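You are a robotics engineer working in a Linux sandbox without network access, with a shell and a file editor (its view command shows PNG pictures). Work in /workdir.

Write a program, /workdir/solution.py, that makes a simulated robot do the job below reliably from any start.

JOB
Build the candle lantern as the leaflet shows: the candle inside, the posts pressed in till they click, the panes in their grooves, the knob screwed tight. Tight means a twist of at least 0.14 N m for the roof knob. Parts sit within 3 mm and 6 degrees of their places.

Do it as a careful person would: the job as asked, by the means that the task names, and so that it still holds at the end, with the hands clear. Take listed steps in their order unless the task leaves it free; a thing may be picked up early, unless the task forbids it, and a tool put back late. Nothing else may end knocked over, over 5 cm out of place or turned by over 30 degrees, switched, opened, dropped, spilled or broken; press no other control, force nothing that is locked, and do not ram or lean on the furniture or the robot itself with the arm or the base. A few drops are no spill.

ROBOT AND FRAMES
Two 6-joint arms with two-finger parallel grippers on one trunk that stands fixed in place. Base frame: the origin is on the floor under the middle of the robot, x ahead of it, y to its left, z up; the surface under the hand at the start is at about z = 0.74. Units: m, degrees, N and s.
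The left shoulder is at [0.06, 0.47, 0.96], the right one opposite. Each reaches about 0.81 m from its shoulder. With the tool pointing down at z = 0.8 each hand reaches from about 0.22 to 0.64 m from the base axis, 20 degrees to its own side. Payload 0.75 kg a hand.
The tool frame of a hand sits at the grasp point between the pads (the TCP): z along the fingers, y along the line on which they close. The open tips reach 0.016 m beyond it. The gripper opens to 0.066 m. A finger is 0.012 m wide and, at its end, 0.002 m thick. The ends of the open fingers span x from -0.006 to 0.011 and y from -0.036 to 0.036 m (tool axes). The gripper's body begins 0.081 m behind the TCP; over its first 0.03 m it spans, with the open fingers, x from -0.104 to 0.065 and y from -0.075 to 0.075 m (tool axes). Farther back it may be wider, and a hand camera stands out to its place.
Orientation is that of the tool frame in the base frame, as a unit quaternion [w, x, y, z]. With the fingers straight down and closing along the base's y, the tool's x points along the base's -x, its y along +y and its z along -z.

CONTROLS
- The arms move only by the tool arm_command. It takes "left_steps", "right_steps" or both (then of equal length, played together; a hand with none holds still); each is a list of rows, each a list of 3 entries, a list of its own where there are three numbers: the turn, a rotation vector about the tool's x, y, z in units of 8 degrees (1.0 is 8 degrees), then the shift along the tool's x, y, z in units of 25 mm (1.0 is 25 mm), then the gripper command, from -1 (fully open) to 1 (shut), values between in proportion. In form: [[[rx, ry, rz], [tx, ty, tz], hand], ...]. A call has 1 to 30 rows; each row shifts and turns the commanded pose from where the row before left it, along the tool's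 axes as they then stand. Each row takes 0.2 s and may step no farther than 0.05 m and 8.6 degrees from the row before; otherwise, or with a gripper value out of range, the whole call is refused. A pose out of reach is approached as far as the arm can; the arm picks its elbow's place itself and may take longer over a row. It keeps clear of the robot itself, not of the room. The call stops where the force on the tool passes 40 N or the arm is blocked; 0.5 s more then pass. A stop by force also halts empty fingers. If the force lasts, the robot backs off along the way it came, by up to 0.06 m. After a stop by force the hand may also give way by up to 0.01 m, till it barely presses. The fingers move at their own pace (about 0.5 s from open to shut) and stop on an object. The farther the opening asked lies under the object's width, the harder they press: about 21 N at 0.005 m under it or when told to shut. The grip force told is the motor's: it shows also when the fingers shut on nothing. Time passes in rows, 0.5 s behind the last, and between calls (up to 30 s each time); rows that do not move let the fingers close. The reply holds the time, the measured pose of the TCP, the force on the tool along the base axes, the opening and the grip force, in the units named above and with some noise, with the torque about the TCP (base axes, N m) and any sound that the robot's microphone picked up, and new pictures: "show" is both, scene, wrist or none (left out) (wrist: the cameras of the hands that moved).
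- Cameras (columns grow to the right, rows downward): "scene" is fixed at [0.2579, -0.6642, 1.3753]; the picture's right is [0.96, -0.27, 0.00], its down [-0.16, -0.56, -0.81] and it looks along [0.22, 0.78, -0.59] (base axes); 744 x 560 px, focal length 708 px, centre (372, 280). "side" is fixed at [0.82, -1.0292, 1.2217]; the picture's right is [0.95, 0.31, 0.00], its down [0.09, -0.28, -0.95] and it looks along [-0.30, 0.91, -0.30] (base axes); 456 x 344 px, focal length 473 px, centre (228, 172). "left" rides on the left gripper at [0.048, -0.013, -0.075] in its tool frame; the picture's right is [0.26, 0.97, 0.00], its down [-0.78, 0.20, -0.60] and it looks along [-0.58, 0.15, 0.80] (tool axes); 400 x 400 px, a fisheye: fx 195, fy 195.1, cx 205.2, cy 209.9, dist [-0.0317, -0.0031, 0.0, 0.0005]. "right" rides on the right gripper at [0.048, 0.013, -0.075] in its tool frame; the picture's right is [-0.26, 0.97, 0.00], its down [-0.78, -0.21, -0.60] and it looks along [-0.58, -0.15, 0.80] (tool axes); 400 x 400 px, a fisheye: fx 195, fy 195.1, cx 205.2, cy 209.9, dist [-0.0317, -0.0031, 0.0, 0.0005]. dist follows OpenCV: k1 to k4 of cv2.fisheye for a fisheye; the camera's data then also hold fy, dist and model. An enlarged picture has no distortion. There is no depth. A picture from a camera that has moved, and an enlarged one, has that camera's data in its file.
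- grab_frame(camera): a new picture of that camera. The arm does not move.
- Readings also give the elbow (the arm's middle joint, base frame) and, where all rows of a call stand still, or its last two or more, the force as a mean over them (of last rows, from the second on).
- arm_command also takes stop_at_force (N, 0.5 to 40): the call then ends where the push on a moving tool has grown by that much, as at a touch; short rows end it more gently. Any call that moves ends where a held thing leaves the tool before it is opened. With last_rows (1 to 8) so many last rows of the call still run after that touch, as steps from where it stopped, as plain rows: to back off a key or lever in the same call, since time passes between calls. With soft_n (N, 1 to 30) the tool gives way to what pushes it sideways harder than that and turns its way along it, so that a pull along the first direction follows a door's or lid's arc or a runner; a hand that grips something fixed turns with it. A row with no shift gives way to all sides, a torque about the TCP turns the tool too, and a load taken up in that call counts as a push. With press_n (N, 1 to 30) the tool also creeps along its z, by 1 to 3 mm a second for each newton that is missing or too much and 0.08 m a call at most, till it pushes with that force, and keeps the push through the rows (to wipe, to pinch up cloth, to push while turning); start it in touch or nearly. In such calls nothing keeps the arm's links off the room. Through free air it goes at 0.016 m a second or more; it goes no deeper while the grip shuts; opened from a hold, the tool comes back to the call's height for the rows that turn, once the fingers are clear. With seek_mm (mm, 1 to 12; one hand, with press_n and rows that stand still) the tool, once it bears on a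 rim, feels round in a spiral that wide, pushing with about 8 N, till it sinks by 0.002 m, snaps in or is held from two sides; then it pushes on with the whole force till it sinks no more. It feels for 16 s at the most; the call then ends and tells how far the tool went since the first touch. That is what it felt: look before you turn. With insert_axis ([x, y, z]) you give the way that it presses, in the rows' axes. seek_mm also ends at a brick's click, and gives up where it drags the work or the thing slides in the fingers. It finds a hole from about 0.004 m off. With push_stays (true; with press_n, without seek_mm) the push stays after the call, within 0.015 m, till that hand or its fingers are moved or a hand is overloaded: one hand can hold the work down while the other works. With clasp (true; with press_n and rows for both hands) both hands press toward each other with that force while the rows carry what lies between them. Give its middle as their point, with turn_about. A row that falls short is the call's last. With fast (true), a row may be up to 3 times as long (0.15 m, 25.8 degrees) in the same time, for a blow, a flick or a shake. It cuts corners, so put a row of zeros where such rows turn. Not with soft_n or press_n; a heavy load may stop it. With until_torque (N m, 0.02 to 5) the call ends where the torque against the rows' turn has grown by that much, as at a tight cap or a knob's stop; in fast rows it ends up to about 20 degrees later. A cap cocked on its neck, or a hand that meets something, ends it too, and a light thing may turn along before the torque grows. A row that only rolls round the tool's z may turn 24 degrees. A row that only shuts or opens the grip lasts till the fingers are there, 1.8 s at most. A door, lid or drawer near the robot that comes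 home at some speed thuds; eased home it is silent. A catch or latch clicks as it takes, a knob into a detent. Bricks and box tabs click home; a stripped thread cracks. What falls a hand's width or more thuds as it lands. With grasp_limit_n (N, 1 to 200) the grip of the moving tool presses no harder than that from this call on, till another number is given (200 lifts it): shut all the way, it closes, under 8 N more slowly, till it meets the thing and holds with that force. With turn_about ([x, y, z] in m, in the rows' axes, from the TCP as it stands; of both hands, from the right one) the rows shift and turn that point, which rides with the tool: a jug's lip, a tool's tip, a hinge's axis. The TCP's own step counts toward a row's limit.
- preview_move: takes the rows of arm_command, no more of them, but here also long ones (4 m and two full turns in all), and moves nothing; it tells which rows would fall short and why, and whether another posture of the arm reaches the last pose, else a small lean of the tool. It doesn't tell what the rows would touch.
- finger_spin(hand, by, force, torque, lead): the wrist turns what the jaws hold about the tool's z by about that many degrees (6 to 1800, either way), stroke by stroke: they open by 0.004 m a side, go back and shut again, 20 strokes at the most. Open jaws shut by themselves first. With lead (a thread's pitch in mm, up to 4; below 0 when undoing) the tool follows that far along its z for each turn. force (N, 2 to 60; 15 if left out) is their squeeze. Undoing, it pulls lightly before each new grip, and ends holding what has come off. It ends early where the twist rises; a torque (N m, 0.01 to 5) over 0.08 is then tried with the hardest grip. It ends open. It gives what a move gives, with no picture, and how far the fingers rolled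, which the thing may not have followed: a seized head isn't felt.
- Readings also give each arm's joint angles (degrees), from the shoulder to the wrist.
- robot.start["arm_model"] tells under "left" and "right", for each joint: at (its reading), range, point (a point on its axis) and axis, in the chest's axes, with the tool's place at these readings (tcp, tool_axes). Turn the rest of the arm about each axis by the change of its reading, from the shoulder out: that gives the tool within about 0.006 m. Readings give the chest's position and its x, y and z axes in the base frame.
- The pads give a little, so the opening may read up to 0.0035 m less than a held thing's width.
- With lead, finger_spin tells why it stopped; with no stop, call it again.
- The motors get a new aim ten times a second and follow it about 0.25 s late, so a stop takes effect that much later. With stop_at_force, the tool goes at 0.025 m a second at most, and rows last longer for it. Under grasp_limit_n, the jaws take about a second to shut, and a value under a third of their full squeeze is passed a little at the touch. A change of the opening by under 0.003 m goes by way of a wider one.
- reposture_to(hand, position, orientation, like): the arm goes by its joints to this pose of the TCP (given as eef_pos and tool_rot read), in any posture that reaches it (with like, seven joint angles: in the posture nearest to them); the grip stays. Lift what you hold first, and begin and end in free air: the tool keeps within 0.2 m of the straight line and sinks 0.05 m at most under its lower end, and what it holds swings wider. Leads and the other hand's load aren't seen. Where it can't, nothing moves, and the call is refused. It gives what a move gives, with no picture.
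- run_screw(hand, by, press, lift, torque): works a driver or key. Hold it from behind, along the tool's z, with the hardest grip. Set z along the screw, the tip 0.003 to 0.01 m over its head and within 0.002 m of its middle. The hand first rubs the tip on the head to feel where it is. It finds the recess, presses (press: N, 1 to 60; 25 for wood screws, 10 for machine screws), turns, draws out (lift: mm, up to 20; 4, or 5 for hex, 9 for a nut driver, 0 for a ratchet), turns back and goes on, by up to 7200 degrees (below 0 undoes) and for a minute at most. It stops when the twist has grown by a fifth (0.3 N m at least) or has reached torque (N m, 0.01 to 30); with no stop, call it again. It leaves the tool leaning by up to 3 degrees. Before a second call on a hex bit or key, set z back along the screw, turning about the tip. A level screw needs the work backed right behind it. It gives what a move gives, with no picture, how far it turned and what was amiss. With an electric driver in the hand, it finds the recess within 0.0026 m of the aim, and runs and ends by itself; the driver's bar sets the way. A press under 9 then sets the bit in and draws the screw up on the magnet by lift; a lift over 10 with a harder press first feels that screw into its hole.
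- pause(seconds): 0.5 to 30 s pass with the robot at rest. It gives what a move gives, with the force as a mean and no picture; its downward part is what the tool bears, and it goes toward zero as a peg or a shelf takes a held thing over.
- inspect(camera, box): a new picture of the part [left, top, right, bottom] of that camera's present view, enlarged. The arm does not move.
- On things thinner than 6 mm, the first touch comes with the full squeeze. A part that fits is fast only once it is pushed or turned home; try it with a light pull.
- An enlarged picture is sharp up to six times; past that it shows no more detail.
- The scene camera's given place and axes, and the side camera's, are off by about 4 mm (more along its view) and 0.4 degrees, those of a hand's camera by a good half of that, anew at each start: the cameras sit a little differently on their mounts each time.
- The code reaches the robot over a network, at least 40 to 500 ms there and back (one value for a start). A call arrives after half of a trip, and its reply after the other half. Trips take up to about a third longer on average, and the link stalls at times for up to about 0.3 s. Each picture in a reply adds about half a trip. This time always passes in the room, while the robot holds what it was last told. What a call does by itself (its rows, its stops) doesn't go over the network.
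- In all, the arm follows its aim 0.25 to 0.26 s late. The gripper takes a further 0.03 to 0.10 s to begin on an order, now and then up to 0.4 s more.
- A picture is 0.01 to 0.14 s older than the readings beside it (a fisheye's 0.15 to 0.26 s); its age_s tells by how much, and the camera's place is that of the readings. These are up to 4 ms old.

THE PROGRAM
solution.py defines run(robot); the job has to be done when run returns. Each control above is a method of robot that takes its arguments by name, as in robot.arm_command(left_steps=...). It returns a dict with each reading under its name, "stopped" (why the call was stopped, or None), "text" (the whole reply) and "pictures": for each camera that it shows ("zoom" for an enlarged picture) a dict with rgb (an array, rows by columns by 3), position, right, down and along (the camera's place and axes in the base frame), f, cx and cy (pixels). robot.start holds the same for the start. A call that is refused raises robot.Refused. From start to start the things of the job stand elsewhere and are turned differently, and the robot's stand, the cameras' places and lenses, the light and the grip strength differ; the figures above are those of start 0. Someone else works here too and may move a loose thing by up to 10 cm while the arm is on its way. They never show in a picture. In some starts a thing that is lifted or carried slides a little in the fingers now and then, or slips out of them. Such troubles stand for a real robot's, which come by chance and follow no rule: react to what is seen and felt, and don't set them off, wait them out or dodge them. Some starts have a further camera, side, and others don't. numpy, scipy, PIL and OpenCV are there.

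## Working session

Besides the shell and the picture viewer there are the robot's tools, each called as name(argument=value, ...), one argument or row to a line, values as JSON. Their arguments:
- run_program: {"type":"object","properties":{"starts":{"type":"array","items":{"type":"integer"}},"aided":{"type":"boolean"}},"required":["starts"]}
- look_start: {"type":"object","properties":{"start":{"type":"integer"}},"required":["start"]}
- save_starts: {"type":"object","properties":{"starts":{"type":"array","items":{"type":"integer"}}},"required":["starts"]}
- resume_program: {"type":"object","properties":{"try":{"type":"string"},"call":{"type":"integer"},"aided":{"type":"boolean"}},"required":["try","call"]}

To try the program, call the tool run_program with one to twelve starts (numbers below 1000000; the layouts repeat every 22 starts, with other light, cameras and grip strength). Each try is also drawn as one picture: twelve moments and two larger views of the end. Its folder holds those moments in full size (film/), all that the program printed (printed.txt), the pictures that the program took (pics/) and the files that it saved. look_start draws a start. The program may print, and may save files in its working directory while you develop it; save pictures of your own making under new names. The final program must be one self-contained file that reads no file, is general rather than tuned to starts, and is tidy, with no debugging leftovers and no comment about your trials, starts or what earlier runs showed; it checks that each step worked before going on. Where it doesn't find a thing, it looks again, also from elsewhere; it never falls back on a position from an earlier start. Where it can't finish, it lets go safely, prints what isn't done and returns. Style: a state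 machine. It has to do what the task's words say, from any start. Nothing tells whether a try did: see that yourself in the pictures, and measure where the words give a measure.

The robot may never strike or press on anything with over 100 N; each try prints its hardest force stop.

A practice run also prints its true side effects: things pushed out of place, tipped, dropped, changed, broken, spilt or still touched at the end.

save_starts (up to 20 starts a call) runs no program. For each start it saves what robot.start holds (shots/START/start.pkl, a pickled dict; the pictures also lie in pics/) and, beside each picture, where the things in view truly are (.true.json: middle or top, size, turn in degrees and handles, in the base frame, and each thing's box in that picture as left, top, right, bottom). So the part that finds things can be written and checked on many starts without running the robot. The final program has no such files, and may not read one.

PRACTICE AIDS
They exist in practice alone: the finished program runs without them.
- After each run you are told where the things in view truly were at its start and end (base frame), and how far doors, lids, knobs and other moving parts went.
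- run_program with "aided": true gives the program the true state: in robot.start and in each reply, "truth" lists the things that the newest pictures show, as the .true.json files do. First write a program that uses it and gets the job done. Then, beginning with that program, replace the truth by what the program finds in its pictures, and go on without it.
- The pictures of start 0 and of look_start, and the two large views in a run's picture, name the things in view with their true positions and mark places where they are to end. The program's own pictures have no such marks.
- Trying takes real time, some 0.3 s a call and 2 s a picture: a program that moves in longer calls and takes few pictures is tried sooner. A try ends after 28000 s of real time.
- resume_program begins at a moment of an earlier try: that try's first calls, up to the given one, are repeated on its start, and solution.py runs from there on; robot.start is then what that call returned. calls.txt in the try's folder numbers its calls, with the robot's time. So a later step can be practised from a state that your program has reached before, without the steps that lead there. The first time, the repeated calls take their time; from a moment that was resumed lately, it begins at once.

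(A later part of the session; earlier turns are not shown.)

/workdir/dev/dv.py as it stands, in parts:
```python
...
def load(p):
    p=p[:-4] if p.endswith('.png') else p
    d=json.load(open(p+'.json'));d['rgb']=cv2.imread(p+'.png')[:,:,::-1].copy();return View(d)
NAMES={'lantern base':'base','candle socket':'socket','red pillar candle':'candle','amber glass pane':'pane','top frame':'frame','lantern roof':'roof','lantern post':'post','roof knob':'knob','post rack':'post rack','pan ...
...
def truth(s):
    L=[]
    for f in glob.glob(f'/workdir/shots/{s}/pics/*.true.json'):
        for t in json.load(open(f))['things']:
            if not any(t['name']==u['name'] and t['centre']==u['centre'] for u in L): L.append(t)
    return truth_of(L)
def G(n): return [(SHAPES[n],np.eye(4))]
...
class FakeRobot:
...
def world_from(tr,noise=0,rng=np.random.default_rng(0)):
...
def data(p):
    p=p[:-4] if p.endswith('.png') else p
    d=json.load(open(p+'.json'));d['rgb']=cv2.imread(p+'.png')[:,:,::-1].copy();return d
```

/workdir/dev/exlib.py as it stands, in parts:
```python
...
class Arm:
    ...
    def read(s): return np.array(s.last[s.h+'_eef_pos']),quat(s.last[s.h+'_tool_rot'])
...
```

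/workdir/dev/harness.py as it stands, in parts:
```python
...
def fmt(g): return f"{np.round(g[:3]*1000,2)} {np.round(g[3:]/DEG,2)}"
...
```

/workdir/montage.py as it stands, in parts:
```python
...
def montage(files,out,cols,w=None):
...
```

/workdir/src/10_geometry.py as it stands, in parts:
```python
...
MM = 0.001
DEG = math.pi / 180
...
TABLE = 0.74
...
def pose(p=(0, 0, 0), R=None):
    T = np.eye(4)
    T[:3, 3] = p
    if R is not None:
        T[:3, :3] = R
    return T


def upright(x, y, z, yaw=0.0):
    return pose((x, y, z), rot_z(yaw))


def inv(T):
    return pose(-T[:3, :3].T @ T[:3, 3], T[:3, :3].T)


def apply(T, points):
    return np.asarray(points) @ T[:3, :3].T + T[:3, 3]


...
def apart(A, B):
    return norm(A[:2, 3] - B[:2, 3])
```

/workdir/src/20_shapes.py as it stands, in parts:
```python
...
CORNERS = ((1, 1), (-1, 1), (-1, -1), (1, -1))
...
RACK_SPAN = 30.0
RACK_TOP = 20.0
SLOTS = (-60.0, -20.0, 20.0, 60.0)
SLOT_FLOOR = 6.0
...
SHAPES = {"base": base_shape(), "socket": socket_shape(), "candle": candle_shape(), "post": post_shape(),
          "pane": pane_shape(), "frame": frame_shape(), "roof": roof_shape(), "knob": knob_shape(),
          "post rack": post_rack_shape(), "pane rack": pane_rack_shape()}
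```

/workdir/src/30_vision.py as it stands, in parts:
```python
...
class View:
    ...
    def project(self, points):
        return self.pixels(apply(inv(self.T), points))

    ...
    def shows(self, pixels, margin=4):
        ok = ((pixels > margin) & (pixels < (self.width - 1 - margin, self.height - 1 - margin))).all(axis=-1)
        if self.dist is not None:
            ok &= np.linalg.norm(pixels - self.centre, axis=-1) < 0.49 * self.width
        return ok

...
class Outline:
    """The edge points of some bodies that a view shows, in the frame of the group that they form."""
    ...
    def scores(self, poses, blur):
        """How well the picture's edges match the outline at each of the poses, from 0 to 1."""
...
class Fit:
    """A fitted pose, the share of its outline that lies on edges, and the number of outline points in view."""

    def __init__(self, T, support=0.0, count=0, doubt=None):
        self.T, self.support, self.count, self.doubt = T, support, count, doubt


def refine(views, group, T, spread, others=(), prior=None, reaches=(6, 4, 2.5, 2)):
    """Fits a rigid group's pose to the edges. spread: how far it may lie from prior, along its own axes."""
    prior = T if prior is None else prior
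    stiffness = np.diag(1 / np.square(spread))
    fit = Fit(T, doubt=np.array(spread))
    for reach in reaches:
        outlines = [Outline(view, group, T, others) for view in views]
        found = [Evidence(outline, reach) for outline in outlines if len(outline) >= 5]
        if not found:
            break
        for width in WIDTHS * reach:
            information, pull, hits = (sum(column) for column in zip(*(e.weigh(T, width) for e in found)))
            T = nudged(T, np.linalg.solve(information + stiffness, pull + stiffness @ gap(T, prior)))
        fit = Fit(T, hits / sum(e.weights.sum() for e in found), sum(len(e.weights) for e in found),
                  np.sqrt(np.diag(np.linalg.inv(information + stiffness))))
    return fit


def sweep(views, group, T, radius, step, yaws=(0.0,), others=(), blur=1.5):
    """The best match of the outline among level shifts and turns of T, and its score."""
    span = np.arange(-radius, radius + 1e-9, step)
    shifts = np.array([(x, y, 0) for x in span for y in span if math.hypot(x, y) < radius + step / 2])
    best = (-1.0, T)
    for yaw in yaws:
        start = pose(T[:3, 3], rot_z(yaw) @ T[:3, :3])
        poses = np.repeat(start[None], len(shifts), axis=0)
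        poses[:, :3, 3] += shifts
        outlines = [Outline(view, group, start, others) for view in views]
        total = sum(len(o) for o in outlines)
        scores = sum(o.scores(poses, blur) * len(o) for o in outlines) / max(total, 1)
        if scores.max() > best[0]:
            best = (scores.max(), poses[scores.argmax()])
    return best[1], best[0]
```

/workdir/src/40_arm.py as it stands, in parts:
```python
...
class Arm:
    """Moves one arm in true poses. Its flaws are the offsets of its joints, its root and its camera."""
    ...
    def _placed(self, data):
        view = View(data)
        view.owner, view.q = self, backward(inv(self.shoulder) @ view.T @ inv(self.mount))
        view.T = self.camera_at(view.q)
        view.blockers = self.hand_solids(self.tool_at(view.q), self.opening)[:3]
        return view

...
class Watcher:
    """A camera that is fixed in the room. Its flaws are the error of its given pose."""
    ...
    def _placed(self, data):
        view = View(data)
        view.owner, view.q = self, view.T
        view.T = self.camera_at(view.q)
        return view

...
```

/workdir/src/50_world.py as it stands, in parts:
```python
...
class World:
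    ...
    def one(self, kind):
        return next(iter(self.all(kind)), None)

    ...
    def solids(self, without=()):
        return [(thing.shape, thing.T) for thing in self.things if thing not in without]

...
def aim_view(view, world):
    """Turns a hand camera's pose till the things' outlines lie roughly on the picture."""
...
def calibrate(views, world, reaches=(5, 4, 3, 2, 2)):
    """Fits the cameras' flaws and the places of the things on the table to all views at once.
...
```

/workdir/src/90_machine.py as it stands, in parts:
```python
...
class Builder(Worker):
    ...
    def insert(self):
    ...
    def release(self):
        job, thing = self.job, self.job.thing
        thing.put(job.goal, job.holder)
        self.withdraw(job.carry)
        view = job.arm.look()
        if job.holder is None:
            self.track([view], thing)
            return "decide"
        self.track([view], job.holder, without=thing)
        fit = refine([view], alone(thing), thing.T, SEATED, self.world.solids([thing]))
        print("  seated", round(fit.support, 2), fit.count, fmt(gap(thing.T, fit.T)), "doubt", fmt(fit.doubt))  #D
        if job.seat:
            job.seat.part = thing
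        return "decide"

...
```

```bash
cd /workdir && cat dev/harness.py dev/y1.py dev/y0.py dev/dv.py dev/p1.py
```

```text
# ================================================================ DEV
import pickle, time, os, traceback
np.set_printoptions(precision=4, suppress=True, linewidth=200)
class Counting:
    def __init__(s, r): s._r = r; s.start = r.start; s.n = 0; s.last = r.start; s.truth = {}; s.note(r.start)
    def note(s, out):
        if out.get("truth"): s.truth = out["truth"]
    def __getattr__(s, k):
        if k.startswith("_"): raise AttributeError(k)
        f = getattr(s._r, k)
        if k == "Refused": return f
        def g(**a):
            out = f(**a); s.n += 1; s.note(out)
            if "t" in out: s.last = out
            txt = out.get("text", "")
            extra = [l for l in txt.split("\n") if l and not l.startswith(("t:", "left_", "right_", "left joints", "right joints", "stops so far", "chest", "truth", "It is shown", "Shown", "Picture")) and k not in ("grab_frame", "inspect")]
            if extra: print("   #%d %s: %s" % (s.n, k, " | ".join(extra)[:400]))
            return out
        return g
NAMES = {'lantern base':'base','candle socket':'socket','red pillar candle':'candle','amber glass pane':'pane','top frame':'frame','lantern roof':'roof','lantern post':'post','roof knob':'knob','post rack':'post rack','pane rack':'pane rack'}
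def things_of(t): return t["things"] if isinstance(t, dict) else t
def say_truth(rob, kind):
    rob.grab_frame(camera="scene")
    for t in things_of(rob.truth):
        if NAMES.get(t["name"]) in kind: print("   TRUE", t["name"], t["centre"], t["yaw"], "tilt", t["tilt"], t["foot_top_z"])
def seed_world(w, rob):
    seen = {}
    for t in things_of(rob.truth):
        n = NAMES.get(t["name"])
        if n and n not in ("post", "pane") and not w.one(n): w.add(n, upright(*t["centre"][:2], TABLE, t["yaw"] * DEG))
    r = w.one("post rack")
    if r and not w.one("post"):
        for sx, sy in CORNERS: w.add("post", r.T @ pose(np.array([sx*RACK_SPAN, sy*RACK_SPAN, RACK_TOP])*MM), r)
    r = w.one("pane rack")
    if r and not w.one("pane"):
        for y in SLOTS: w.add("pane", r.T @ pose(np.array([0, y, SLOT_FLOOR])*MM), r)
def show(T): return f"[{T[0,3]*1000:.1f} {T[1,3]*1000:.1f} {T[2,3]*1000:.1f}] yaw {yaw_of(T)/DEG:.1f} lean {np.round(T[:2,2]/DEG,1)}"
def fmt(g): return f"{np.round(g[:3]*1000,2)} {np.round(g[3:]/DEG,2)}"
_pic = [0]
def overlay(view, items, tag, others=()):
    sc = 2 if view.width <= 400 else 1.2
    im = cv2.resize(view.rgb[:, :, ::-1], None, fx=sc, fy=sc, interpolation=cv2.INTER_CUBIC)
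    for k, (g, T) in enumerate(items):
        for p in Outline(view, g, T, others).pixels:
            cv2.circle(im, tuple(np.rint(((p+.5)*sc-.5)*16).astype(int)), 14, [(255,255,0),(0,255,0),(255,0,255)][k%3], -1, cv2.LINE_AA, 4)
    _pic[0] += 1; cv2.putText(im, f"{_pic[0]} {tag}", (5, 22), 0, .7, (255, 255, 255), 2); cv2.imwrite(f"v{_pic[0]:03d}.jpg", im)
def snap(w, point, tag, r=0.05):
    v = w.scene.look(); z = w.scene.zoom(v, np.array(point) + np.array([[r,r,r],[-r,-r,-r],[r,-r,0],[-r,r,0]]))
    overlay(z, [], tag)
def dump(w, tag):
    objs = [w] + w.arms + [w.scene]; rob = w.robot
    for o in objs: o.robot = None
    class P(pickle.Pickler):
        def persistent_id(s, o):
            if isinstance(o, Shape): return ("shape", next(k for k, v in SHAPES.items() if v is o))
            if isinstance(o, type) and globals().get(o.__name__) is o and o.__module__ == Shape.__module__: return ("class", o.__name__)
    with open(f"state_{rob.n}.pkl", "wb") as f: P(f).dump(w)
    for o in objs: o.robot = rob
    print(f"== state {rob.n} {tag} t={rob.last.get('t')} cpu={time.process_time():.0f}")
def undump(data, rob):
    import io
    class U(pickle.Unpickler):
        def persistent_load(s, pid): return SHAPES[pid[1]] if pid[0] == "shape" else globals()[pid[1]]
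    w = U(io.BytesIO(data)).load()
    for o in [w] + w.arms + [w.scene]: o.robot = rob
    return w

def dev_others(w, view, thing):
    out = []
    for o in w.world.roots():
        if o is not thing.root:
            g, others = w.world.group(o); f = refine([view], g, o.T, ON_TABLE, others)
            if f.count: out.append(f"{o.kind} {f.support:.2f}/{f.count}/{apart(f.T, o.T)*1000:.0f}")
    print("  others", ", ".join(out))
def truth_list(rob): return [(NAMES[t["name"]], t) for t in things_of(rob.truth) if t["name"] in NAMES] if rob.truth else []
def dev_state(w, state):
    rob = w.robot
    if state in ("decide", "recover"): dump(w, state)
    else: print(f"-- {state} #{rob.n} t={rob.last.get('t')}")
    if state in ("decide", "recover", "finish") and rob.truth:
        rob.grab_frame(camera="scene"); L = truth_list(rob); bad = []
        for t in w.world.things:
            c = [u for n, u in L if n == t.kind]
            if not c: continue
            mid = apply(t.T, t.shape.middle); u = min(c, key=lambda u: norm(np.array(u["centre"]) - mid))
            dz = u["foot_top_z"][0] + (0.012 if t.kind == "post" else 0) - t.T[2, 3]; d = norm(np.array(u["centre"][:2]) - mid[:2])
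            if d > 0.006 or abs(dz) > 0.0014 or u["tilt"] > 3: bad.append(f"{t.kind} d={d*1000:.0f} dz={dz*1000:.0f} tilt={u['tilt']} at {u['centre']}")
        if bad: print("  !!TRUTH", "; ".join(bad))
_run = run
def run(robot):
    rob = Counting(robot)
    try:
        if STATE: rob.n = CALL; w = undump(STATE, rob); w.work(RESUME(w))
        else: w = Builder(rob); w.work()
    except Exception: traceback.print_exc(file=__import__("sys").stdout)
    else: print("END troubles", w.troubles, "filled", sum(s.part is not None for s in w.seats), "calls", rob.n, "t", rob.last.get("t"), "cpu %.0f" % time.process_time())
def RESUME(w): return "decide"
def _survey(self):
    rob = self.robot; seed_world(self.world, rob)
    for a in self.arms: self.park(a)
    sv = self.scene.look(); seed_world(self.world, rob); views = []
    for a in self.arms[::-1]: views += self.survey_views(a); seed_world(self.world, rob)
    self.world = World(); rob.grab_frame(camera="scene"); seed_world(self.world, rob)
    for v in views: aim_view(v, self.world)
    sup = calibrate(views + [sv], self.world); print({r.kind: np.round(s, 2).tolist() for r, s in sup.items()})
    for a in self.arms: print(a.name, (a.flaws/np.r_[[DEG]*6,[MM]*3,[DEG]*3,[MM]*3,[DEG]*3]).round(1))
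    for r in self.world.roots(): r.home = r.T
    return "decide"
def _recover(self):
    rob = self.robot
    for a in self.arms:
        if a.held: snap(self, a.tool[:3, 3], "held", .1); return "finish"
    for a in self.arms:
        if apart(a.tool, self.rest_pose(a)) > .05: a.grip(max(a.asked, a.opening + .012)); self.rise(a, .05); self.park(a)
    rob.grab_frame(camera="scene")
    for n, t in truth_list(rob):
        r = self.world.one(n)
        if r.parent is None and n not in ("post", "pane") and norm(np.array(t["centre"][:2]) - r.T[:2, 3]) > .008:
            print("  MOVED", n, show(r.T), t); r.put(upright(*t["centre"][:2], TABLE, t["yaw"] * DEG)); r.home = r.T
    return "decide"
Builder.survey = _survey; Builder.recover = _recover
def run(robot):
    w = Builder(robot)
    for a in w.arms: w.park(a)
    v = w.scene.look()
    w.scene.zoom(v, np.array([(x, y, z) for x in (.24, .72) for y in (-.3, .36) for z in (.74, .85)]))
    for a in w.arms[::-1]: w.survey_views(a)
import glob,json,pickle,os,sys
for _f in sorted(glob.glob('/workdir/src/[1-8]*.py')): exec(compile(open(_f).read(),_f,'exec'))
np.set_printoptions(precision=4,suppress=True,linewidth=200)
sys.path.insert(0,'/workdir')
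from montage import montage
def load(p):
    p=p[:-4] if p.endswith('.png') else p
    d=json.load(open(p+'.json'));d['rgb']=cv2.imread(p+'.png')[:,:,::-1].copy();return View(d)
NAMES={'lantern base':'base','candle socket':'socket','red pillar candle':'candle','amber glass pane':'pane','top frame':'frame','lantern roof':'roof','lantern post':'post','roof knob':'knob','post rack':'post rack','pane rack':'pane rack'}
def truth_of(things):
    out={}
    for t in things:
        if t['name'] in NAMES:
            n=NAMES[t['name']];z=t['foot_top_z'][0]+(TENON*MM if n=='post' else 0)
            out.setdefault(n,[]).append(upright(t['centre'][0],t['centre'][1],z,t['yaw']*DEG))
    return out
def truth(s):
    L=[]
    for f in glob.glob(f'/workdir/shots/{s}/pics/*.true.json'):
        for t in json.load(open(f))['things']:
            if not any(t['name']==u['name'] and t['centre']==u['centre'] for u in L): L.append(t)
    return truth_of(L)
def G(n): return [(SHAPES[n],np.eye(4))]
def draw(view,items,scale=2,others=(),crop=False):
    im=cv2.resize(view.rgb[:,:,::-1],None,fx=scale,fy=scale,interpolation=cv2.INTER_CUBIC);allp=[]
    for k,(g,T) in enumerate(items):
        o=Outline(view,g,T,list(others)+[(s,T2@l) for j,(g2,T2) in enumerate(items) if j!=k for s,l in g2])
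        for p in o.pixels:
            q=(p+0.5)*scale-0.5;allp.append(q);cv2.circle(im,tuple(np.rint(q*16).astype(int)),16,[(255,255,0),(0,255,0),(255,0,255),(255,80,80)][k%4],-1,cv2.LINE_AA,4)
    if crop and allp:
        a=np.maximum(np.min(allp,0)-25,0).astype(int);b=(np.max(allp,0)+25).astype(int);im=im[a[1]:b[1],a[0]:b[0]]
    return im
def show(T): return f"[{T[0,3]*1000:.1f} {T[1,3]*1000:.1f} {T[2,3]*1000:.1f}] yaw {yaw_of(T)/DEG:.1f} lean {np.round(T[:2,2]/DEG,1)}"
def grid(view,g,T,r=0.02,st=0.001,blur=1.5,yaws=(0,)):
    a=np.arange(-r,r+1e-9,st);best=None
    for y in yaws:
        T0=T@pose(R=rot_z(y*DEG));P=np.array([shifted(T0,(x,yy,0)) for x in a for yy in a]);s=Outline(view,g,T0).scores(P,blur)
        if best is None or s.max()>best[0]: best=(s.max(),P[s.argmax()])
    return best[1]
class FakeRobot:
    def __init__(s,start): s.start=pickle.load(open(f'/workdir/shots/{start}/start.pkl','rb'))
def world_from(tr,noise=0,rng=np.random.default_rng(0)):
    w=World();common=np.r_[rng.normal(0,3*noise,2),0]
    def nz(T): return nudged(shifted(T,common),np.r_[rng.normal(0,noise,2),0,0,0,rng.normal(0,noise*8)])
    for n in tr:
        if n not in('post','pane'): w.add(n,nz(pose((*tr[n][0][:2,3],TABLE),tr[n][0][:3,:3])))
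    r=w.one('post rack')
    for sx,sy in CORNERS: w.add('post',r.T@pose(np.array([sx*RACK_SPAN,sy*RACK_SPAN,RACK_TOP])*MM),r)
    r=w.one('pane rack')
    for y in SLOTS: w.add('pane',r.T@pose(np.array([0,y,SLOT_FLOOR])*MM),r)
    return w
def fmt(g): return f"{np.round(g[:3]*1000,2)} {np.round(g[3:]/DEG,2)}"
def state(run,n):
    class U(pickle.Unpickler):
        def persistent_load(s,pid): return SHAPES[pid[1]] if pid[0]=="shape" else globals()[pid[1]]
    return U(open(f'/workdir/runs/{run}/state_{n}.pkl','rb')).load()
def data(p):
    p=p[:-4] if p.endswith('.png') else p
    d=json.load(open(p+'.json'));d['rgb']=cv2.imread(p+'.png')[:,:,::-1].copy();return d
exec(open('/workdir/dev/map.py').read().split("if __name__")[0])
import time
ims=[]
def tr_of(W):
    d={}
    for t in W.things: d.setdefault(t.kind,[]).append(t.T)
    return d
for s in range(20):
    r=FakeRobot(s);arms=[Arm(r,'left'),Arm(r,'right')];W=world_from(truth(s));base=W.one('base');t0=time.time();log=[];paths=[]
    for it in range(10):
        h=next(filter(None,(plan_haul(W,arms,f(W)) for f in (post_rack_hauls,base_hauls,pane_rack_hauls))),None)
        if h is None: break
        if h.blockers:
            t=h.blockers[0];c=plan_aside(W,arms,t,h);log.append(f"aside {t.kind} "+(f"{c.merit:.2f}{c.arm.name[0]}" if c else "NONE"))
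            if not c: break
            paths.append(np.array([t.T[:2,3],c.goal[:2,3]]));t.put(c.goal)
        else:
            log.append(f"{h.thing.kind} {np.round((h.way[-1]-h.way[0])/(MM,MM,DEG)).astype(int).tolist()} {h.carry.merit:.2f}{h.carry.arm.name[0]}".replace(', ',','));h.thing.put(h.goal);paths.append(h.way[:,:2])
    t1=time.time()
    im=mapim(tr_of(W),str(s))
    for p in paths: cv2.polylines(im,[np.array([px(q) for q in p])],False,(255,0,0),2)
    ims.append(im);ms=[]
    S=[('socket',upright(0,0,.02)),('candle',upright(0,0,.023))]+sorted([('post',upright(.044*a,.044*b,.024)) for a,b in CORNERS],key=lambda s:-apart(base.T@s[1],arms[0].shoulder))+sorted([('pane',spun(np.eye(4),k*math.pi/2)@upright(0,.044,.024)) for k in range(4)],key=lambda s:-apart(base.T@s[1],arms[0].shoulder))+[('frame',upright(0,0,.126)),('roof',upright(0,0,.131))]
    for k,l in S:
        t=min([t for t in W.all(k) if t.parent is not base],key=lambda t:apart(t.T,arms[0].shoulder))
        bs={'socket':[base],'candle':[base]+W.all('socket'),'frame':W.all('post')+W.all('pane'),'roof':W.all('frame')}.get(k,[])
        c=plan_carry(W,arms,t,[base.T@l],GRIPS[k].sink,beside=[b for b in bs if b.root is base]);ms.append(f"{min(c.merit,.99):.2f}"[2:] if c else k+'!');t.put(base.T@l,base)
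    t=W.one('knob');fin=min(arms,key=lambda a:apart(base.T,a.shoulder))
    for hop in range(4):
        c=plan_carry(W,[fin],t,[base.T@upright(0,0,.186)],.009,[0.],W.all('roof'))
        if c and c.merit>.2: ms.append(f"K{c.merit:.2f}{c.arm.name[0]}");break
        c=plan_handover(W,arms,t,fin)
        if not c: ms.append('knob!');break
        ms.append(f"hop{c.merit:.2f}{c.arm.name[0]}");t.put(c.goal)
    print(s,'; '.join(log),'|',' '.join(ms),f"{t1-t0:.0f}s",flush=True)
montage(ims,'tmp/a.png',5)
```

```bash
cd /workdir && cat montage.py; ls runs/030_start44/pics | head -40; python3 - <<'E'
import glob,cv2,sys
sys.path.insert(0,'.')
from montage import montage
ims=[]
for s in (44,23,25,27,29,30,32,37,41):
    f=sorted(glob.glob(f'runs/030_start{s}/pics/*zoom*.png'))[0]
    im=cv2.imread(f);cv2.putText(im,str(s),(5,25),0,.8,(255,0,0),2);ims.append(im);print(f,im.shape)
montage(ims,'tmp/a.png',3)
E
```

```text
import sys,cv2,numpy as np
def montage(files,out,cols,w=None):
    ims=[cv2.imread(f) if isinstance(f,str) else f for f in files]
    if w: ims=[cv2.resize(i,(w,int(i.shape[0]*w/i.shape[1])),interpolation=cv2.INTER_AREA) for i in ims]
    H=max(i.shape[0] for i in ims);W=max(i.shape[1] for i in ims)
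    rows=(len(ims)+cols-1)//cols
    M=np.zeros((rows*H,cols*W,3),np.uint8)
    for k,i in enumerate(ims):
        M[k//cols*H:k//cols*H+i.shape[0],k%cols*W:k%cols*W+i.shape[1]]=i
    cv2.imwrite(out,M)
if __name__=='__main__':
    montage(sys.argv[4:],sys.argv[1],int(sys.argv[2]),int(sys.argv[3]) or None)
000_left.json
000_left.png
000_right.json
000_right.png
000_scene.json
000_scene.png
000_side.json
000_side.png
005_scene.json
005_scene.png
006_zoom.json
006_zoom.png
009_right.json
009_right.png
011_right.json
011_right.png
014_right.json
014_right.png
016_right.json
016_right.png
019_right.json
019_right.png
022_right.json
022_right.png
025_right.json
025_right.png
030_left.json
030_left.png
033_left.json
033_left.png
035_left.json
035_left.png
038_left.json
038_left.png
040_left.json
040_left.png
043_left.json
043_left.png
046_left.json
046_left.png
runs/030_start44/pics/006_zoom.png (560, 744, 3)
runs/030_start23/pics/006_zoom.png (560, 744, 3)
runs/030_start25/pics/006_zoom.png (560, 744, 3)
runs/030_start27/pics/006_zoom.png (560, 744, 3)
runs/030_start29/pics/006_zoom.png (560, 744, 3)
runs/030_start30/pics/006_zoom.png (560, 744, 3)
runs/030_start32/pics/006_zoom.png (560, 744, 3)
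runs/030_start37/pics/006_zoom.png (560, 744, 3)
runs/030_start41/pics/006_zoom.png (560, 744, 3)
```

View /workdir/tmp/a.png

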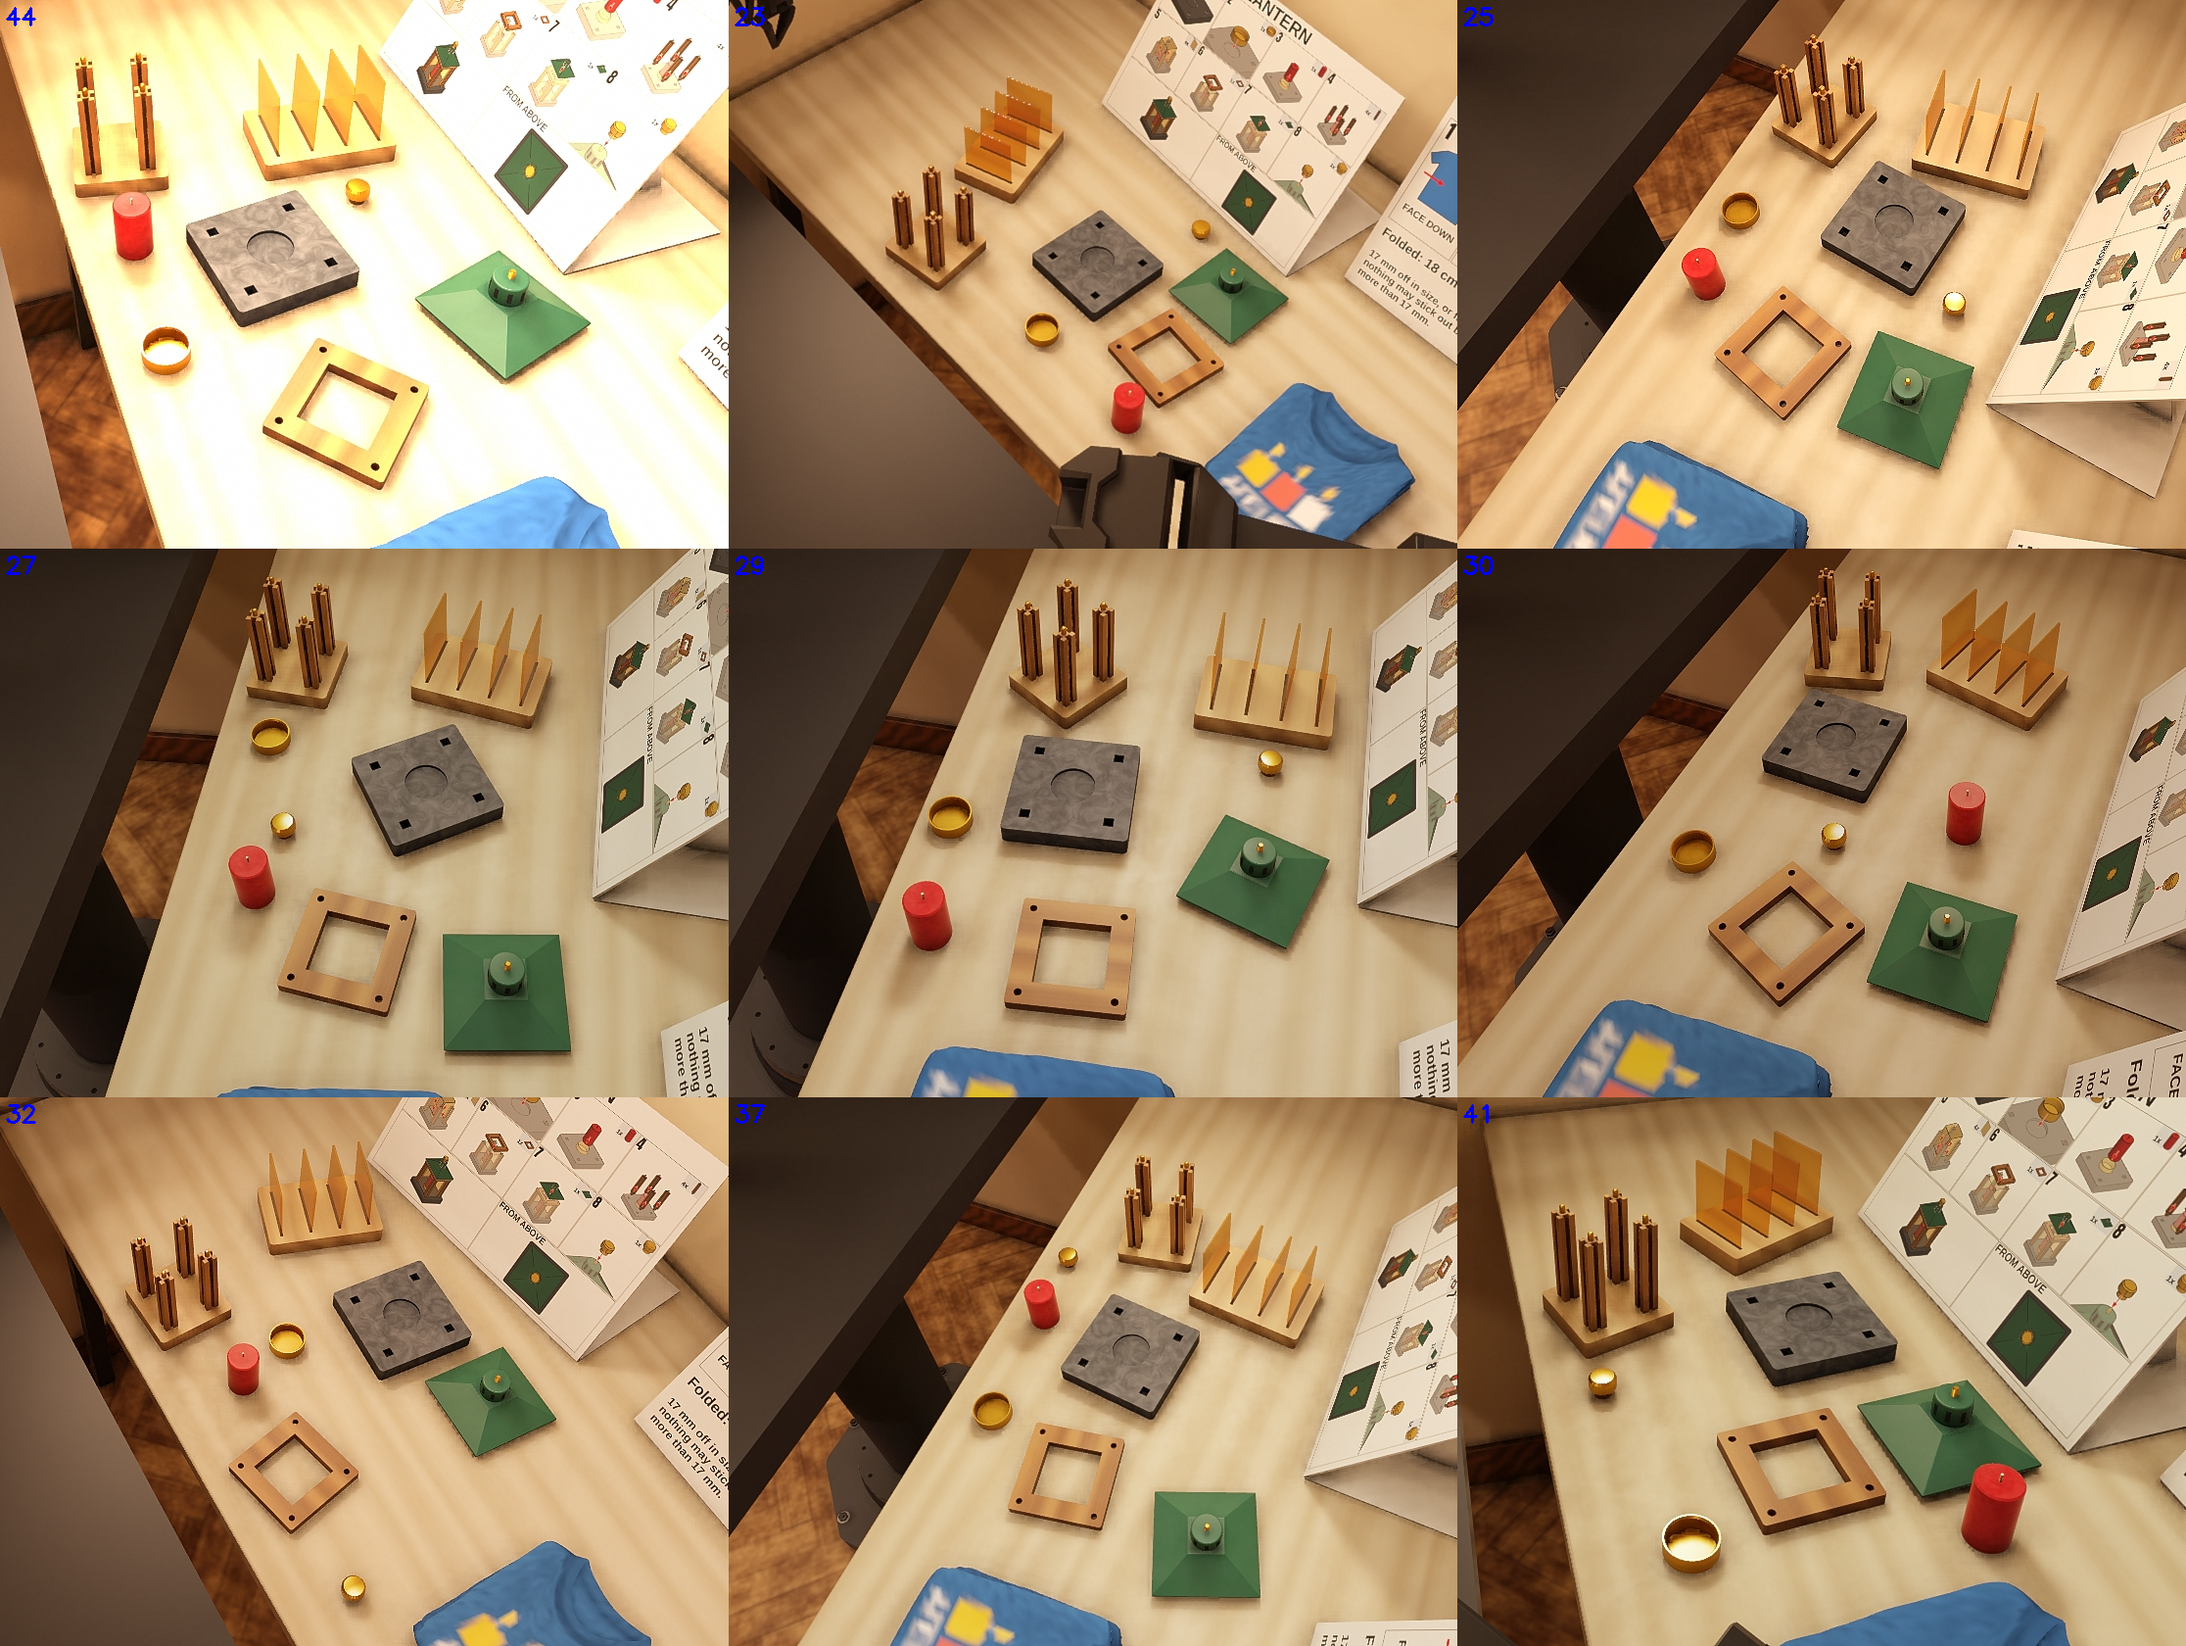

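```bash
cd /workdir && cat > dev/ds.py <<'E'
exec(open('/workdir/dev/dv.py').read())
import time
SETS={s:f'/workdir/runs/030_start{s}' for s in (44,23,25,27,29,30,32,37,41)}
def dataset(s):
    r=FakeRobot(0);arms={n:Arm(r,n) for n in('left','right')};W=Watcher(r,'scene');d=SETS[s]
    fs=[f for f in sorted(glob.glob(d+'/pics/*.png')) if '/000_' not in f]
    zoom=W._placed(data([f for f in fs if 'zoom' in f][0]));scene=W._placed(data([f for f in fs if 'scene' in f][0]))
    hands=[arms[n]._placed(data(f)) for f in fs for n in arms if f.endswith(n+'.png')]
    return arms,W,scene,zoom,hands
E
cat > dev/d1.py <<'E'
exec(open('/workdir/dev/ds.py').read())
rng=np.random.default_rng(0)
def inner(shape):
    lo,hi=shape.corners.min(0),shape.corners.max(0);p=rng.uniform(lo,hi,(1500,3))
    ok=np.any([(p@pl[:,:3].T+pl[:,3]).max(1)<-0.001 for pl in shape.solids],axis=0);return p[ok][:150]
for s in SETS:
    arms,Wt,scene,zoom,hands=dataset(s);W=world_from(truth(s%22))
    for v in hands: aim_view(v,W)
    calibrate(hands+[zoom],W)
    out=[]
    for v in (zoom,hands[0],hands[8]):
        line=[]
        tp=np.array([(x,y,TABLE) for x in np.arange(.32,.7,.02) for y in np.arange(-.25,.4,.02)]);px=v.project(tp);px=px[v.shows(px)].astype(int);tab=np.median(v.rgb[px[:,1],px[:,0]],0)
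        for k in('socket','knob','candle','frame','roof','base'):
            t=W.one(k);o=Outline(v,G(k),t.T,W.solids([t]));px=v.project(apply(t.T,inner(t.shape)));px=px[v.shows(px)].astype(int)
            if len(px)<20: continue
            c=np.median(v.rgb[px[:,1],px[:,0]],0)
            line.append(f"{k[:3]} {o.scores([t.T],1)[0]:.2f} {c.astype(int).tolist()}".replace(', ',','))
        print(s,tab.astype(int),' '.join(line))
E
python3 dev/d1.py
```

```text
44 [255 254 196] soc 0.74 [254,249,139] kno 0.61 [255,187,40] can 0.78 [251,46,33] fra 0.83 [255,224,131] roo 0.70 [138,192,124] bas 0.81 [207,179,152]
44 [141 110  79] soc 0.76 [205,169,83] kno 0.00 [52,35,22] can 0.62 [133,18,10] fra 0.66 [168,113,66] roo 0.65 [74,96,60] bas 0.62 [110,91,76]
44 [247 203 140] soc 0.80 [127,57,6] kno 0.72 [223,144,33] can 0.76 [206,42,26] fra 0.49 [67,48,30] roo 0.66 [106,136,87] bas 0.67 [135,115,96]
23 [213 168 114] soc 0.80 [214,148,33] kno 0.61 [208,135,25] can 0.74 [176,49,34] fra 0.79 [201,129,67] roo 0.64 [85,113,69] bas 0.75 [124,102,85]
23 [181 137  94] soc 0.71 [241,224,180] kno 0.47 [182,122,27] can 0.68 [212,68,56] fra 0.66 [191,131,76] roo 0.64 [78,109,69] bas 0.62 [126,107,90]
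23 [195 149  94] soc 0.78 [110,49,6] kno 0.55 [188,122,26] can 0.00 [51,33,18] fra 0.51 [65,44,26] roo 0.58 [95,113,73] bas 0.65 [107,87,70]
25 [234 190 132] soc 0.79 [199,125,22] kno 0.64 [255,248,136] can 0.78 [224,53,40] fra 0.77 [221,149,84] roo 0.70 [80,114,68] bas 0.80 [144,119,98]
25 [190 148 106] soc 0.82 [236,208,116] kno 0.40 [180,122,27] can 0.73 [170,54,36] fra 0.71 [201,147,87] roo 0.63 [85,121,78] bas 0.65 [116,101,87]
25 [151 111  75] soc 0.77 [88,42,3] kno 0.66 [136,80,10] can 0.86 [134,18,10] fra 0.68 [54,37,22] roo 0.61 [62,78,47] bas 0.70 [92,77,64]
27 [188 157 111] soc 0.78 [184,131,27] kno 0.55 [216,173,58] can 0.80 [149,37,21] fra 0.79 [185,137,85] roo 0.70 [70,102,64] bas 0.80 [116,102,86]
27 [185 141 102] soc 0.77 [190,135,39] kno 0.40 [234,200,145] can 0.71 [177,63,42] fra 0.70 [201,145,88] roo 0.65 [89,124,82] bas 0.60 [99,84,70]
27 [181 149 102] soc 0.77 [154,98,19] kno 0.56 [157,95,16] can 0.86 [164,26,16] fra 0.75 [57,40,21] roo 0.63 [84,104,68] bas 0.68 [96,81,66]
29 [197 165 119] soc 0.79 [151,96,18] kno 0.63 [202,151,35] can 0.79 [158,39,26] fra 0.73 [188,137,89] roo 0.65 [68,99,62] bas 0.76 [123,106,93]
29 [155 124  90] soc 0.76 [209,177,109] kno 0.45 [66,41,24] can 0.74 [200,60,48] fra 0.65 [181,128,75] roo 0.62 [73,103,64] bas 0.61 [124,106,89]
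29 [213 170 111] soc 0.69 [132,64,5] kno 0.69 [209,146,29] can 0.00 [59,43,27] fra 0.76 [66,49,31] roo 0.65 [81,113,67] bas 0.70 [113,96,78]
30 [179 141  95] soc 0.76 [150,86,11] kno 0.54 [211,164,55] can 0.74 [138,26,14] fra 0.81 [175,118,67] roo 0.69 [63,88,52] bas 0.75 [109,89,72]
30 [174 150 111] soc 0.81 [255,239,111] kno 0.56 [250,192,50] can 0.79 [202,37,25] fra 0.71 [228,164,101] roo 0.68 [103,139,88] bas 0.65 [164,144,124]
30 [183 148 111] soc 0.00 [122,64,7] kno 0.00 [66,47,27] can 0.74 [162,31,21] fra 0.35 [56,42,29] roo 0.61 [86,116,82] bas 0.71 [108,98,88]
32 [211 168 117] soc 0.80 [223,164,40] kno 0.73 [241,198,74] can 0.78 [180,51,33] fra 0.82 [205,141,85] roo 0.63 [79,107,64] bas 0.80 [126,104,86]
32 [219 177 124] soc 0.78 [223,166,52] kno 0.62 [250,217,102] can 0.72 [172,30,18] fra 0.69 [223,169,110] roo 0.61 [94,126,78] bas 0.56 [82,60,42]
32 [186 126  89] soc 0.83 [144,82,12] kno 0.00 [47,29,16] can 0.78 [179,40,24] fra 0.66 [181,114,55] roo 0.60 [86,112,73] bas 0.67 [107,91,76]
37 [212 178 128] soc 0.77 [181,119,23] kno 0.64 [196,135,30] can 0.81 [167,40,25] fra 0.79 [199,141,84] roo 0.71 [81,114,72] bas 0.78 [134,116,98]
37 [202 164 118] soc 0.69 [236,216,142] kno 0.42 [187,129,56] can 0.64 [155,30,17] fra 0.66 [203,153,93] roo 0.58 [99,131,88] bas 0.61 [146,128,109]
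37 [178 144 103] soc 0.00 [53,35,18] kno 0.63 [182,141,38] can 0.73 [162,31,19] fra 0.62 [81,49,29] roo 0.60 [109,134,103] bas 0.66 [95,82,69]
41 [187 151  97] soc 0.68 [228,187,61] kno 0.62 [211,160,54] can 0.74 [136,24,17] fra 0.84 [184,129,75] roo 0.70 [78,105,65] bas 0.80 [111,97,82]
41 [163 133  94] soc 0.75 [232,205,75] kno 0.48 [198,148,69] can 0.78 [169,33,23] fra 0.75 [196,140,82] roo 0.64 [84,121,77] bas 0.64 [64,48,34]
41 [193 144  96] soc 0.00 [52,37,24] kno 0.52 [179,114,21] can 0.71 [161,24,16] fra 0.00 [58,43,25] roo 0.59 [88,110,70] bas 0.65 [111,94,78]
```

```bash
cd /workdir && python3 - <<'E'
import re
p='src/30_vision.py';s=open(p).read()
s=s.replace('''    """A fitted pose, the share of its outline that lies on edges, and the number of outline points in view."""

    def __init__(self, T, support=0.0, count=0, doubt=None):
        self.T, self.support, self.count, self.doubt = T, support, count, doubt
''','''    """A fitted pose, the number of outline points in view, the share of them on edges, and how clear these are."""

    def __init__(self, T, count=0, support=0.0, match=0.0):
        self.T, self.count, self.support, self.match = T, count, support, match
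''')
s=s.replace('''    fit = Fit(T, doubt=np.array(spread))
    for reach in reaches:''','''    for reach in reaches:''')
s=s.replace('''        if not found:
            break
''','''        if not found:
            return Fit(T)
''')
s=s.replace('''        fit = Fit(T, hits / sum(e.weights.sum() for e in found), sum(len(e.weights) for e in found),
                  np.sqrt(np.diag(np.linalg.inv(information + stiffness))))
    return fit
''','''    return Fit(T, sum(len(e.weights) for e in found), hits / sum(e.weights.sum() for e in found),
               mean_scores(outlines, [T], 1)[0])


def mean_scores(outlines, poses, blur):
    return sum(o.scores(poses, blur) * len(o) for o in outlines) / max(sum(len(o) for o in outlines), 1)
''')
s=s.replace('''        outlines = [Outline(view, group, start, others) for view in views]
        total = sum(len(o) for o in outlines)
        scores = sum(o.scores(poses, blur) * len(o) for o in outlines) / max(total, 1)
''','''        scores = mean_scores([Outline(view, group, start, others) for view in views], poses, blur)
''')
open(p,'w').write(s)
p='src/90_machine.py';s=open(p).read()
s=s.replace(''', "doubt", fmt(fit.doubt))''',''', "match", round(fit.match, 2))''')
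open(p,'w').write(s)
E
cat > dev/d2.py <<'E'
exec(open('/workdir/dev/ds.py').read())
ON_TABLE = np.r_[0.01, 0.01, 0.3 * MM, 0.1 * DEG, 0.1 * DEG, 6 * DEG]
FOLD={'base':4,'roof':4,'frame':4,'post rack':4,'pane rack':2}
def grp(k):
    g=G(k)
    if k=='post rack': g+=[(SHAPES['post'],pose(np.array([a*RACK_SPAN,b*RACK_SPAN,RACK_TOP])*MM)) for a,b in CORNERS]
    if k=='pane rack': g+=[(SHAPES['pane'],pose(np.array([0,y,SLOT_FLOOR])*MM)) for y in SLOTS]
    return g
def search(views,k,others=()):
    g=grp(k);yaws=np.arange(0,360/FOLD[k],9)*DEG if k in FOLD else (0.,)
    step=0.005 if k in FOLD else 0.003
    c=[sweep(views,g,upright(x,y,TABLE),0.085,step,yaws,blur=2.5 if k in FOLD else 1.5) for x in np.arange(.31,.7,.12) for y in np.arange(-.28,.4,.12)]
    c=sorted(c,key=lambda a:-a[1])[:8];out=[]
    for T,sc in c:
        T,_=sweep(views,g,T,0.006,0.0015,(-4*DEG,0,4*DEG) if k in FOLD else (0.,))
        f=refine(views,g,T,ON_TABLE,reaches=(3,2));f.coarse=sc;out.append(f)
    return sorted(out,key=lambda f:-f.match)
for s in map(int,sys.argv[1:]):
    arms,Wt,scene,zoom,hands=dataset(s);tr=truth(s%22);line=[];t0=time.time()
    for k in('base','roof','frame','post rack','pane rack','candle','socket','knob'):
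        fs=search([zoom],k);good=[f for f in fs if apart(f.T,tr[k][0])<.018];bad=[f for f in fs if f not in good]
        line.append(f"{k[:6]} "+(f"{good[0].match:.2f}({good[0].coarse:.2f})" if good else "NONE")+f"/{bad[0].match:.2f}({max(b.coarse for b in bad):.2f})")
    print(s,'  '.join(line),f"{time.time()-t0:.0f}s",flush=True)
E
export OMP_NUM_THREADS=1; python3 dev/d2.py 44 23 25 27 29 & python3 dev/d2.py 30 32 37 41; wait
```

```text
44 base 0.80(0.63)/0.36(0.38)  roof 0.70(0.62)/0.49(0.49)  frame 0.82(0.60)/0.41(0.44)  post r 0.70(0.67)/0.47(0.57)  pane r 0.56(0.55)/0.44(0.51)  candle 0.76(0.74)/0.44(0.48)  socket 0.71(0.73)/0.40(0.47)  knob 0.60(0.56)/0.43(0.45) 24s
30 base 0.75(0.65)/0.36(0.39)  roof 0.67(0.60)/0.43(0.50)  frame 0.79(0.61)/0.38(0.43)  post r 0.65(0.61)/0.44(0.59)  pane r 0.55(0.55)/0.41(0.49)  candle 0.78(0.74)/0.46(0.47)  socket 0.75(0.76)/0.49(0.50)  knob NONE/0.51(0.55) 24s
23 base 0.76(0.69)/0.40(0.42)  roof 0.64(0.64)/0.52(0.48)  frame 0.80(0.59)/0.38(0.44)  post r 0.64(0.56)/0.48(0.49)  pane r 0.55(0.54)/0.41(0.48)  candle 0.75(0.73)/0.47(0.50)  socket 0.79(0.76)/0.48(0.53)  knob 0.61(0.66)/0.47(0.52) 20s
32 base 0.79(0.61)/0.35(0.40)  roof 0.63(0.60)/0.51(0.49)  frame 0.81(0.52)/0.37(0.41)  post r 0.67(0.50)/0.44(0.42)  pane r 0.55(0.49)/0.42(0.47)  candle 0.77(0.74)/0.46(0.48)  socket 0.78(0.78)/0.42(0.49)  knob 0.73(0.60)/0.47(0.53) 21s
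25 base 0.80(0.62)/0.40(0.55)  roof 0.70(0.57)/0.49(0.60)  frame 0.77(0.59)/0.36(0.73)  post r 0.68(0.57)/0.46(0.51)  pane r 0.63(0.60)/0.45(0.68)  candle 0.79(0.77)/0.51(0.53)  socket 0.78(0.80)/0.54(0.56)  knob 0.65(0.58)/0.46(0.49) 19s
37 base 0.77(0.41)/0.36(0.41)  roof 0.72(0.49)/0.44(0.50)  frame 0.76(0.59)/0.38(0.42)  post r 0.67(0.62)/0.48(0.50)  pane r 0.58(0.61)/0.47(0.55)  candle 0.80(0.78)/0.45(0.47)  socket 0.78(0.79)/0.52(0.53)  knob 0.61(0.60)/0.45(0.52) 21s
27 base 0.80(0.70)/0.35(0.38)  roof 0.70(0.54)/0.47(0.51)  frame 0.79(0.66)/0.41(0.42)  post r 0.65(0.58)/0.43(0.55)  pane r 0.55(0.58)/0.45(0.48)  candle 0.79(0.77)/0.48(0.49)  socket 0.76(0.74)/0.47(0.51)  knob 0.57(0.51)/0.41(0.45) 19s
41 base 0.78(0.65)/0.39(0.41)  roof 0.64(0.54)/0.45(0.51)  frame 0.83(0.61)/0.44(0.44)  post r 0.70(0.65)/0.49(0.49)  pane r 0.54(0.52)/0.46(0.53)  candle 0.74(0.75)/0.49(0.63)  socket 0.68(0.71)/0.49(0.50)  knob 0.61(0.57)/0.42(0.57) 20s
29 base 0.75(0.51)/0.33(0.40)  roof 0.66(0.62)/0.44(0.45)  frame 0.74(0.50)/0.39(0.41)  post r 0.71(0.62)/0.47(0.54)  pane r 0.62(0.55)/0.45(0.50)  candle 0.79(0.53)/0.48(0.51)  socket 0.78(0.78)/0.42(0.44)  knob 0.62(0.57)/0.46(0.49) 20s
```

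```bash
cd /workdir && python3 - <<'E'
exec(open('/workdir/dev/dv.py').read())
for s in range(20):
    L=[]
    for f in glob.glob(f'/workdir/shots/{s}/pics/*.true.json'):
        for t in json.load(open(f))['things']:
            if not any(t['name']==u['name'] and t['centre']==u['centre'] for u in L): L.append(t)
    if s==0: print([ (t['name'],t.get('size')) for t in L if t['name'] not in NAMES])
    tr=truth(s);xs=np.array([tr[k][0][:2,3] for k in tr])
    print(s,[(t['name'][:9],np.round(t['centre'][:2],2).tolist()) for t in L if t['name'] not in NAMES],xs.min(0).round(2),xs.max(0).round(2))
E
```

```text
[]
0 [] [ 0.3  -0.18] [0.62 0.25]
1 [] [ 0.31 -0.19] [0.65 0.26]
2 [] [ 0.3  -0.25] [0.64 0.22]
3 [] [ 0.31 -0.11] [0.6  0.24]
4 [] [ 0.34 -0.17] [0.62 0.22]
5 [] [ 0.3  -0.19] [0.6  0.25]
6 [] [ 0.3  -0.24] [0.6  0.21]
7 [] [ 0.28 -0.2 ] [0.61 0.2 ]
8 [] [ 0.32 -0.19] [0.61 0.26]
9 [] [ 0.36 -0.2 ] [0.61 0.23]
10 [] [ 0.3  -0.24] [0.6  0.26]
11 [] [ 0.29 -0.16] [0.62 0.27]
12 [] [ 0.32 -0.2 ] [0.63 0.24]
13 [] [ 0.29 -0.14] [0.57 0.27]
14 [] [ 0.3  -0.21] [0.66 0.22]
15 [] [ 0.34 -0.18] [0.66 0.23]
16 [] [ 0.34 -0.24] [0.68 0.32]
17 [] [ 0.3  -0.18] [0.61 0.25]
18 [] [ 0.29 -0.16] [0.58 0.27]
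19 [] [ 0.3  -0.24] [0.59 0.24]
```

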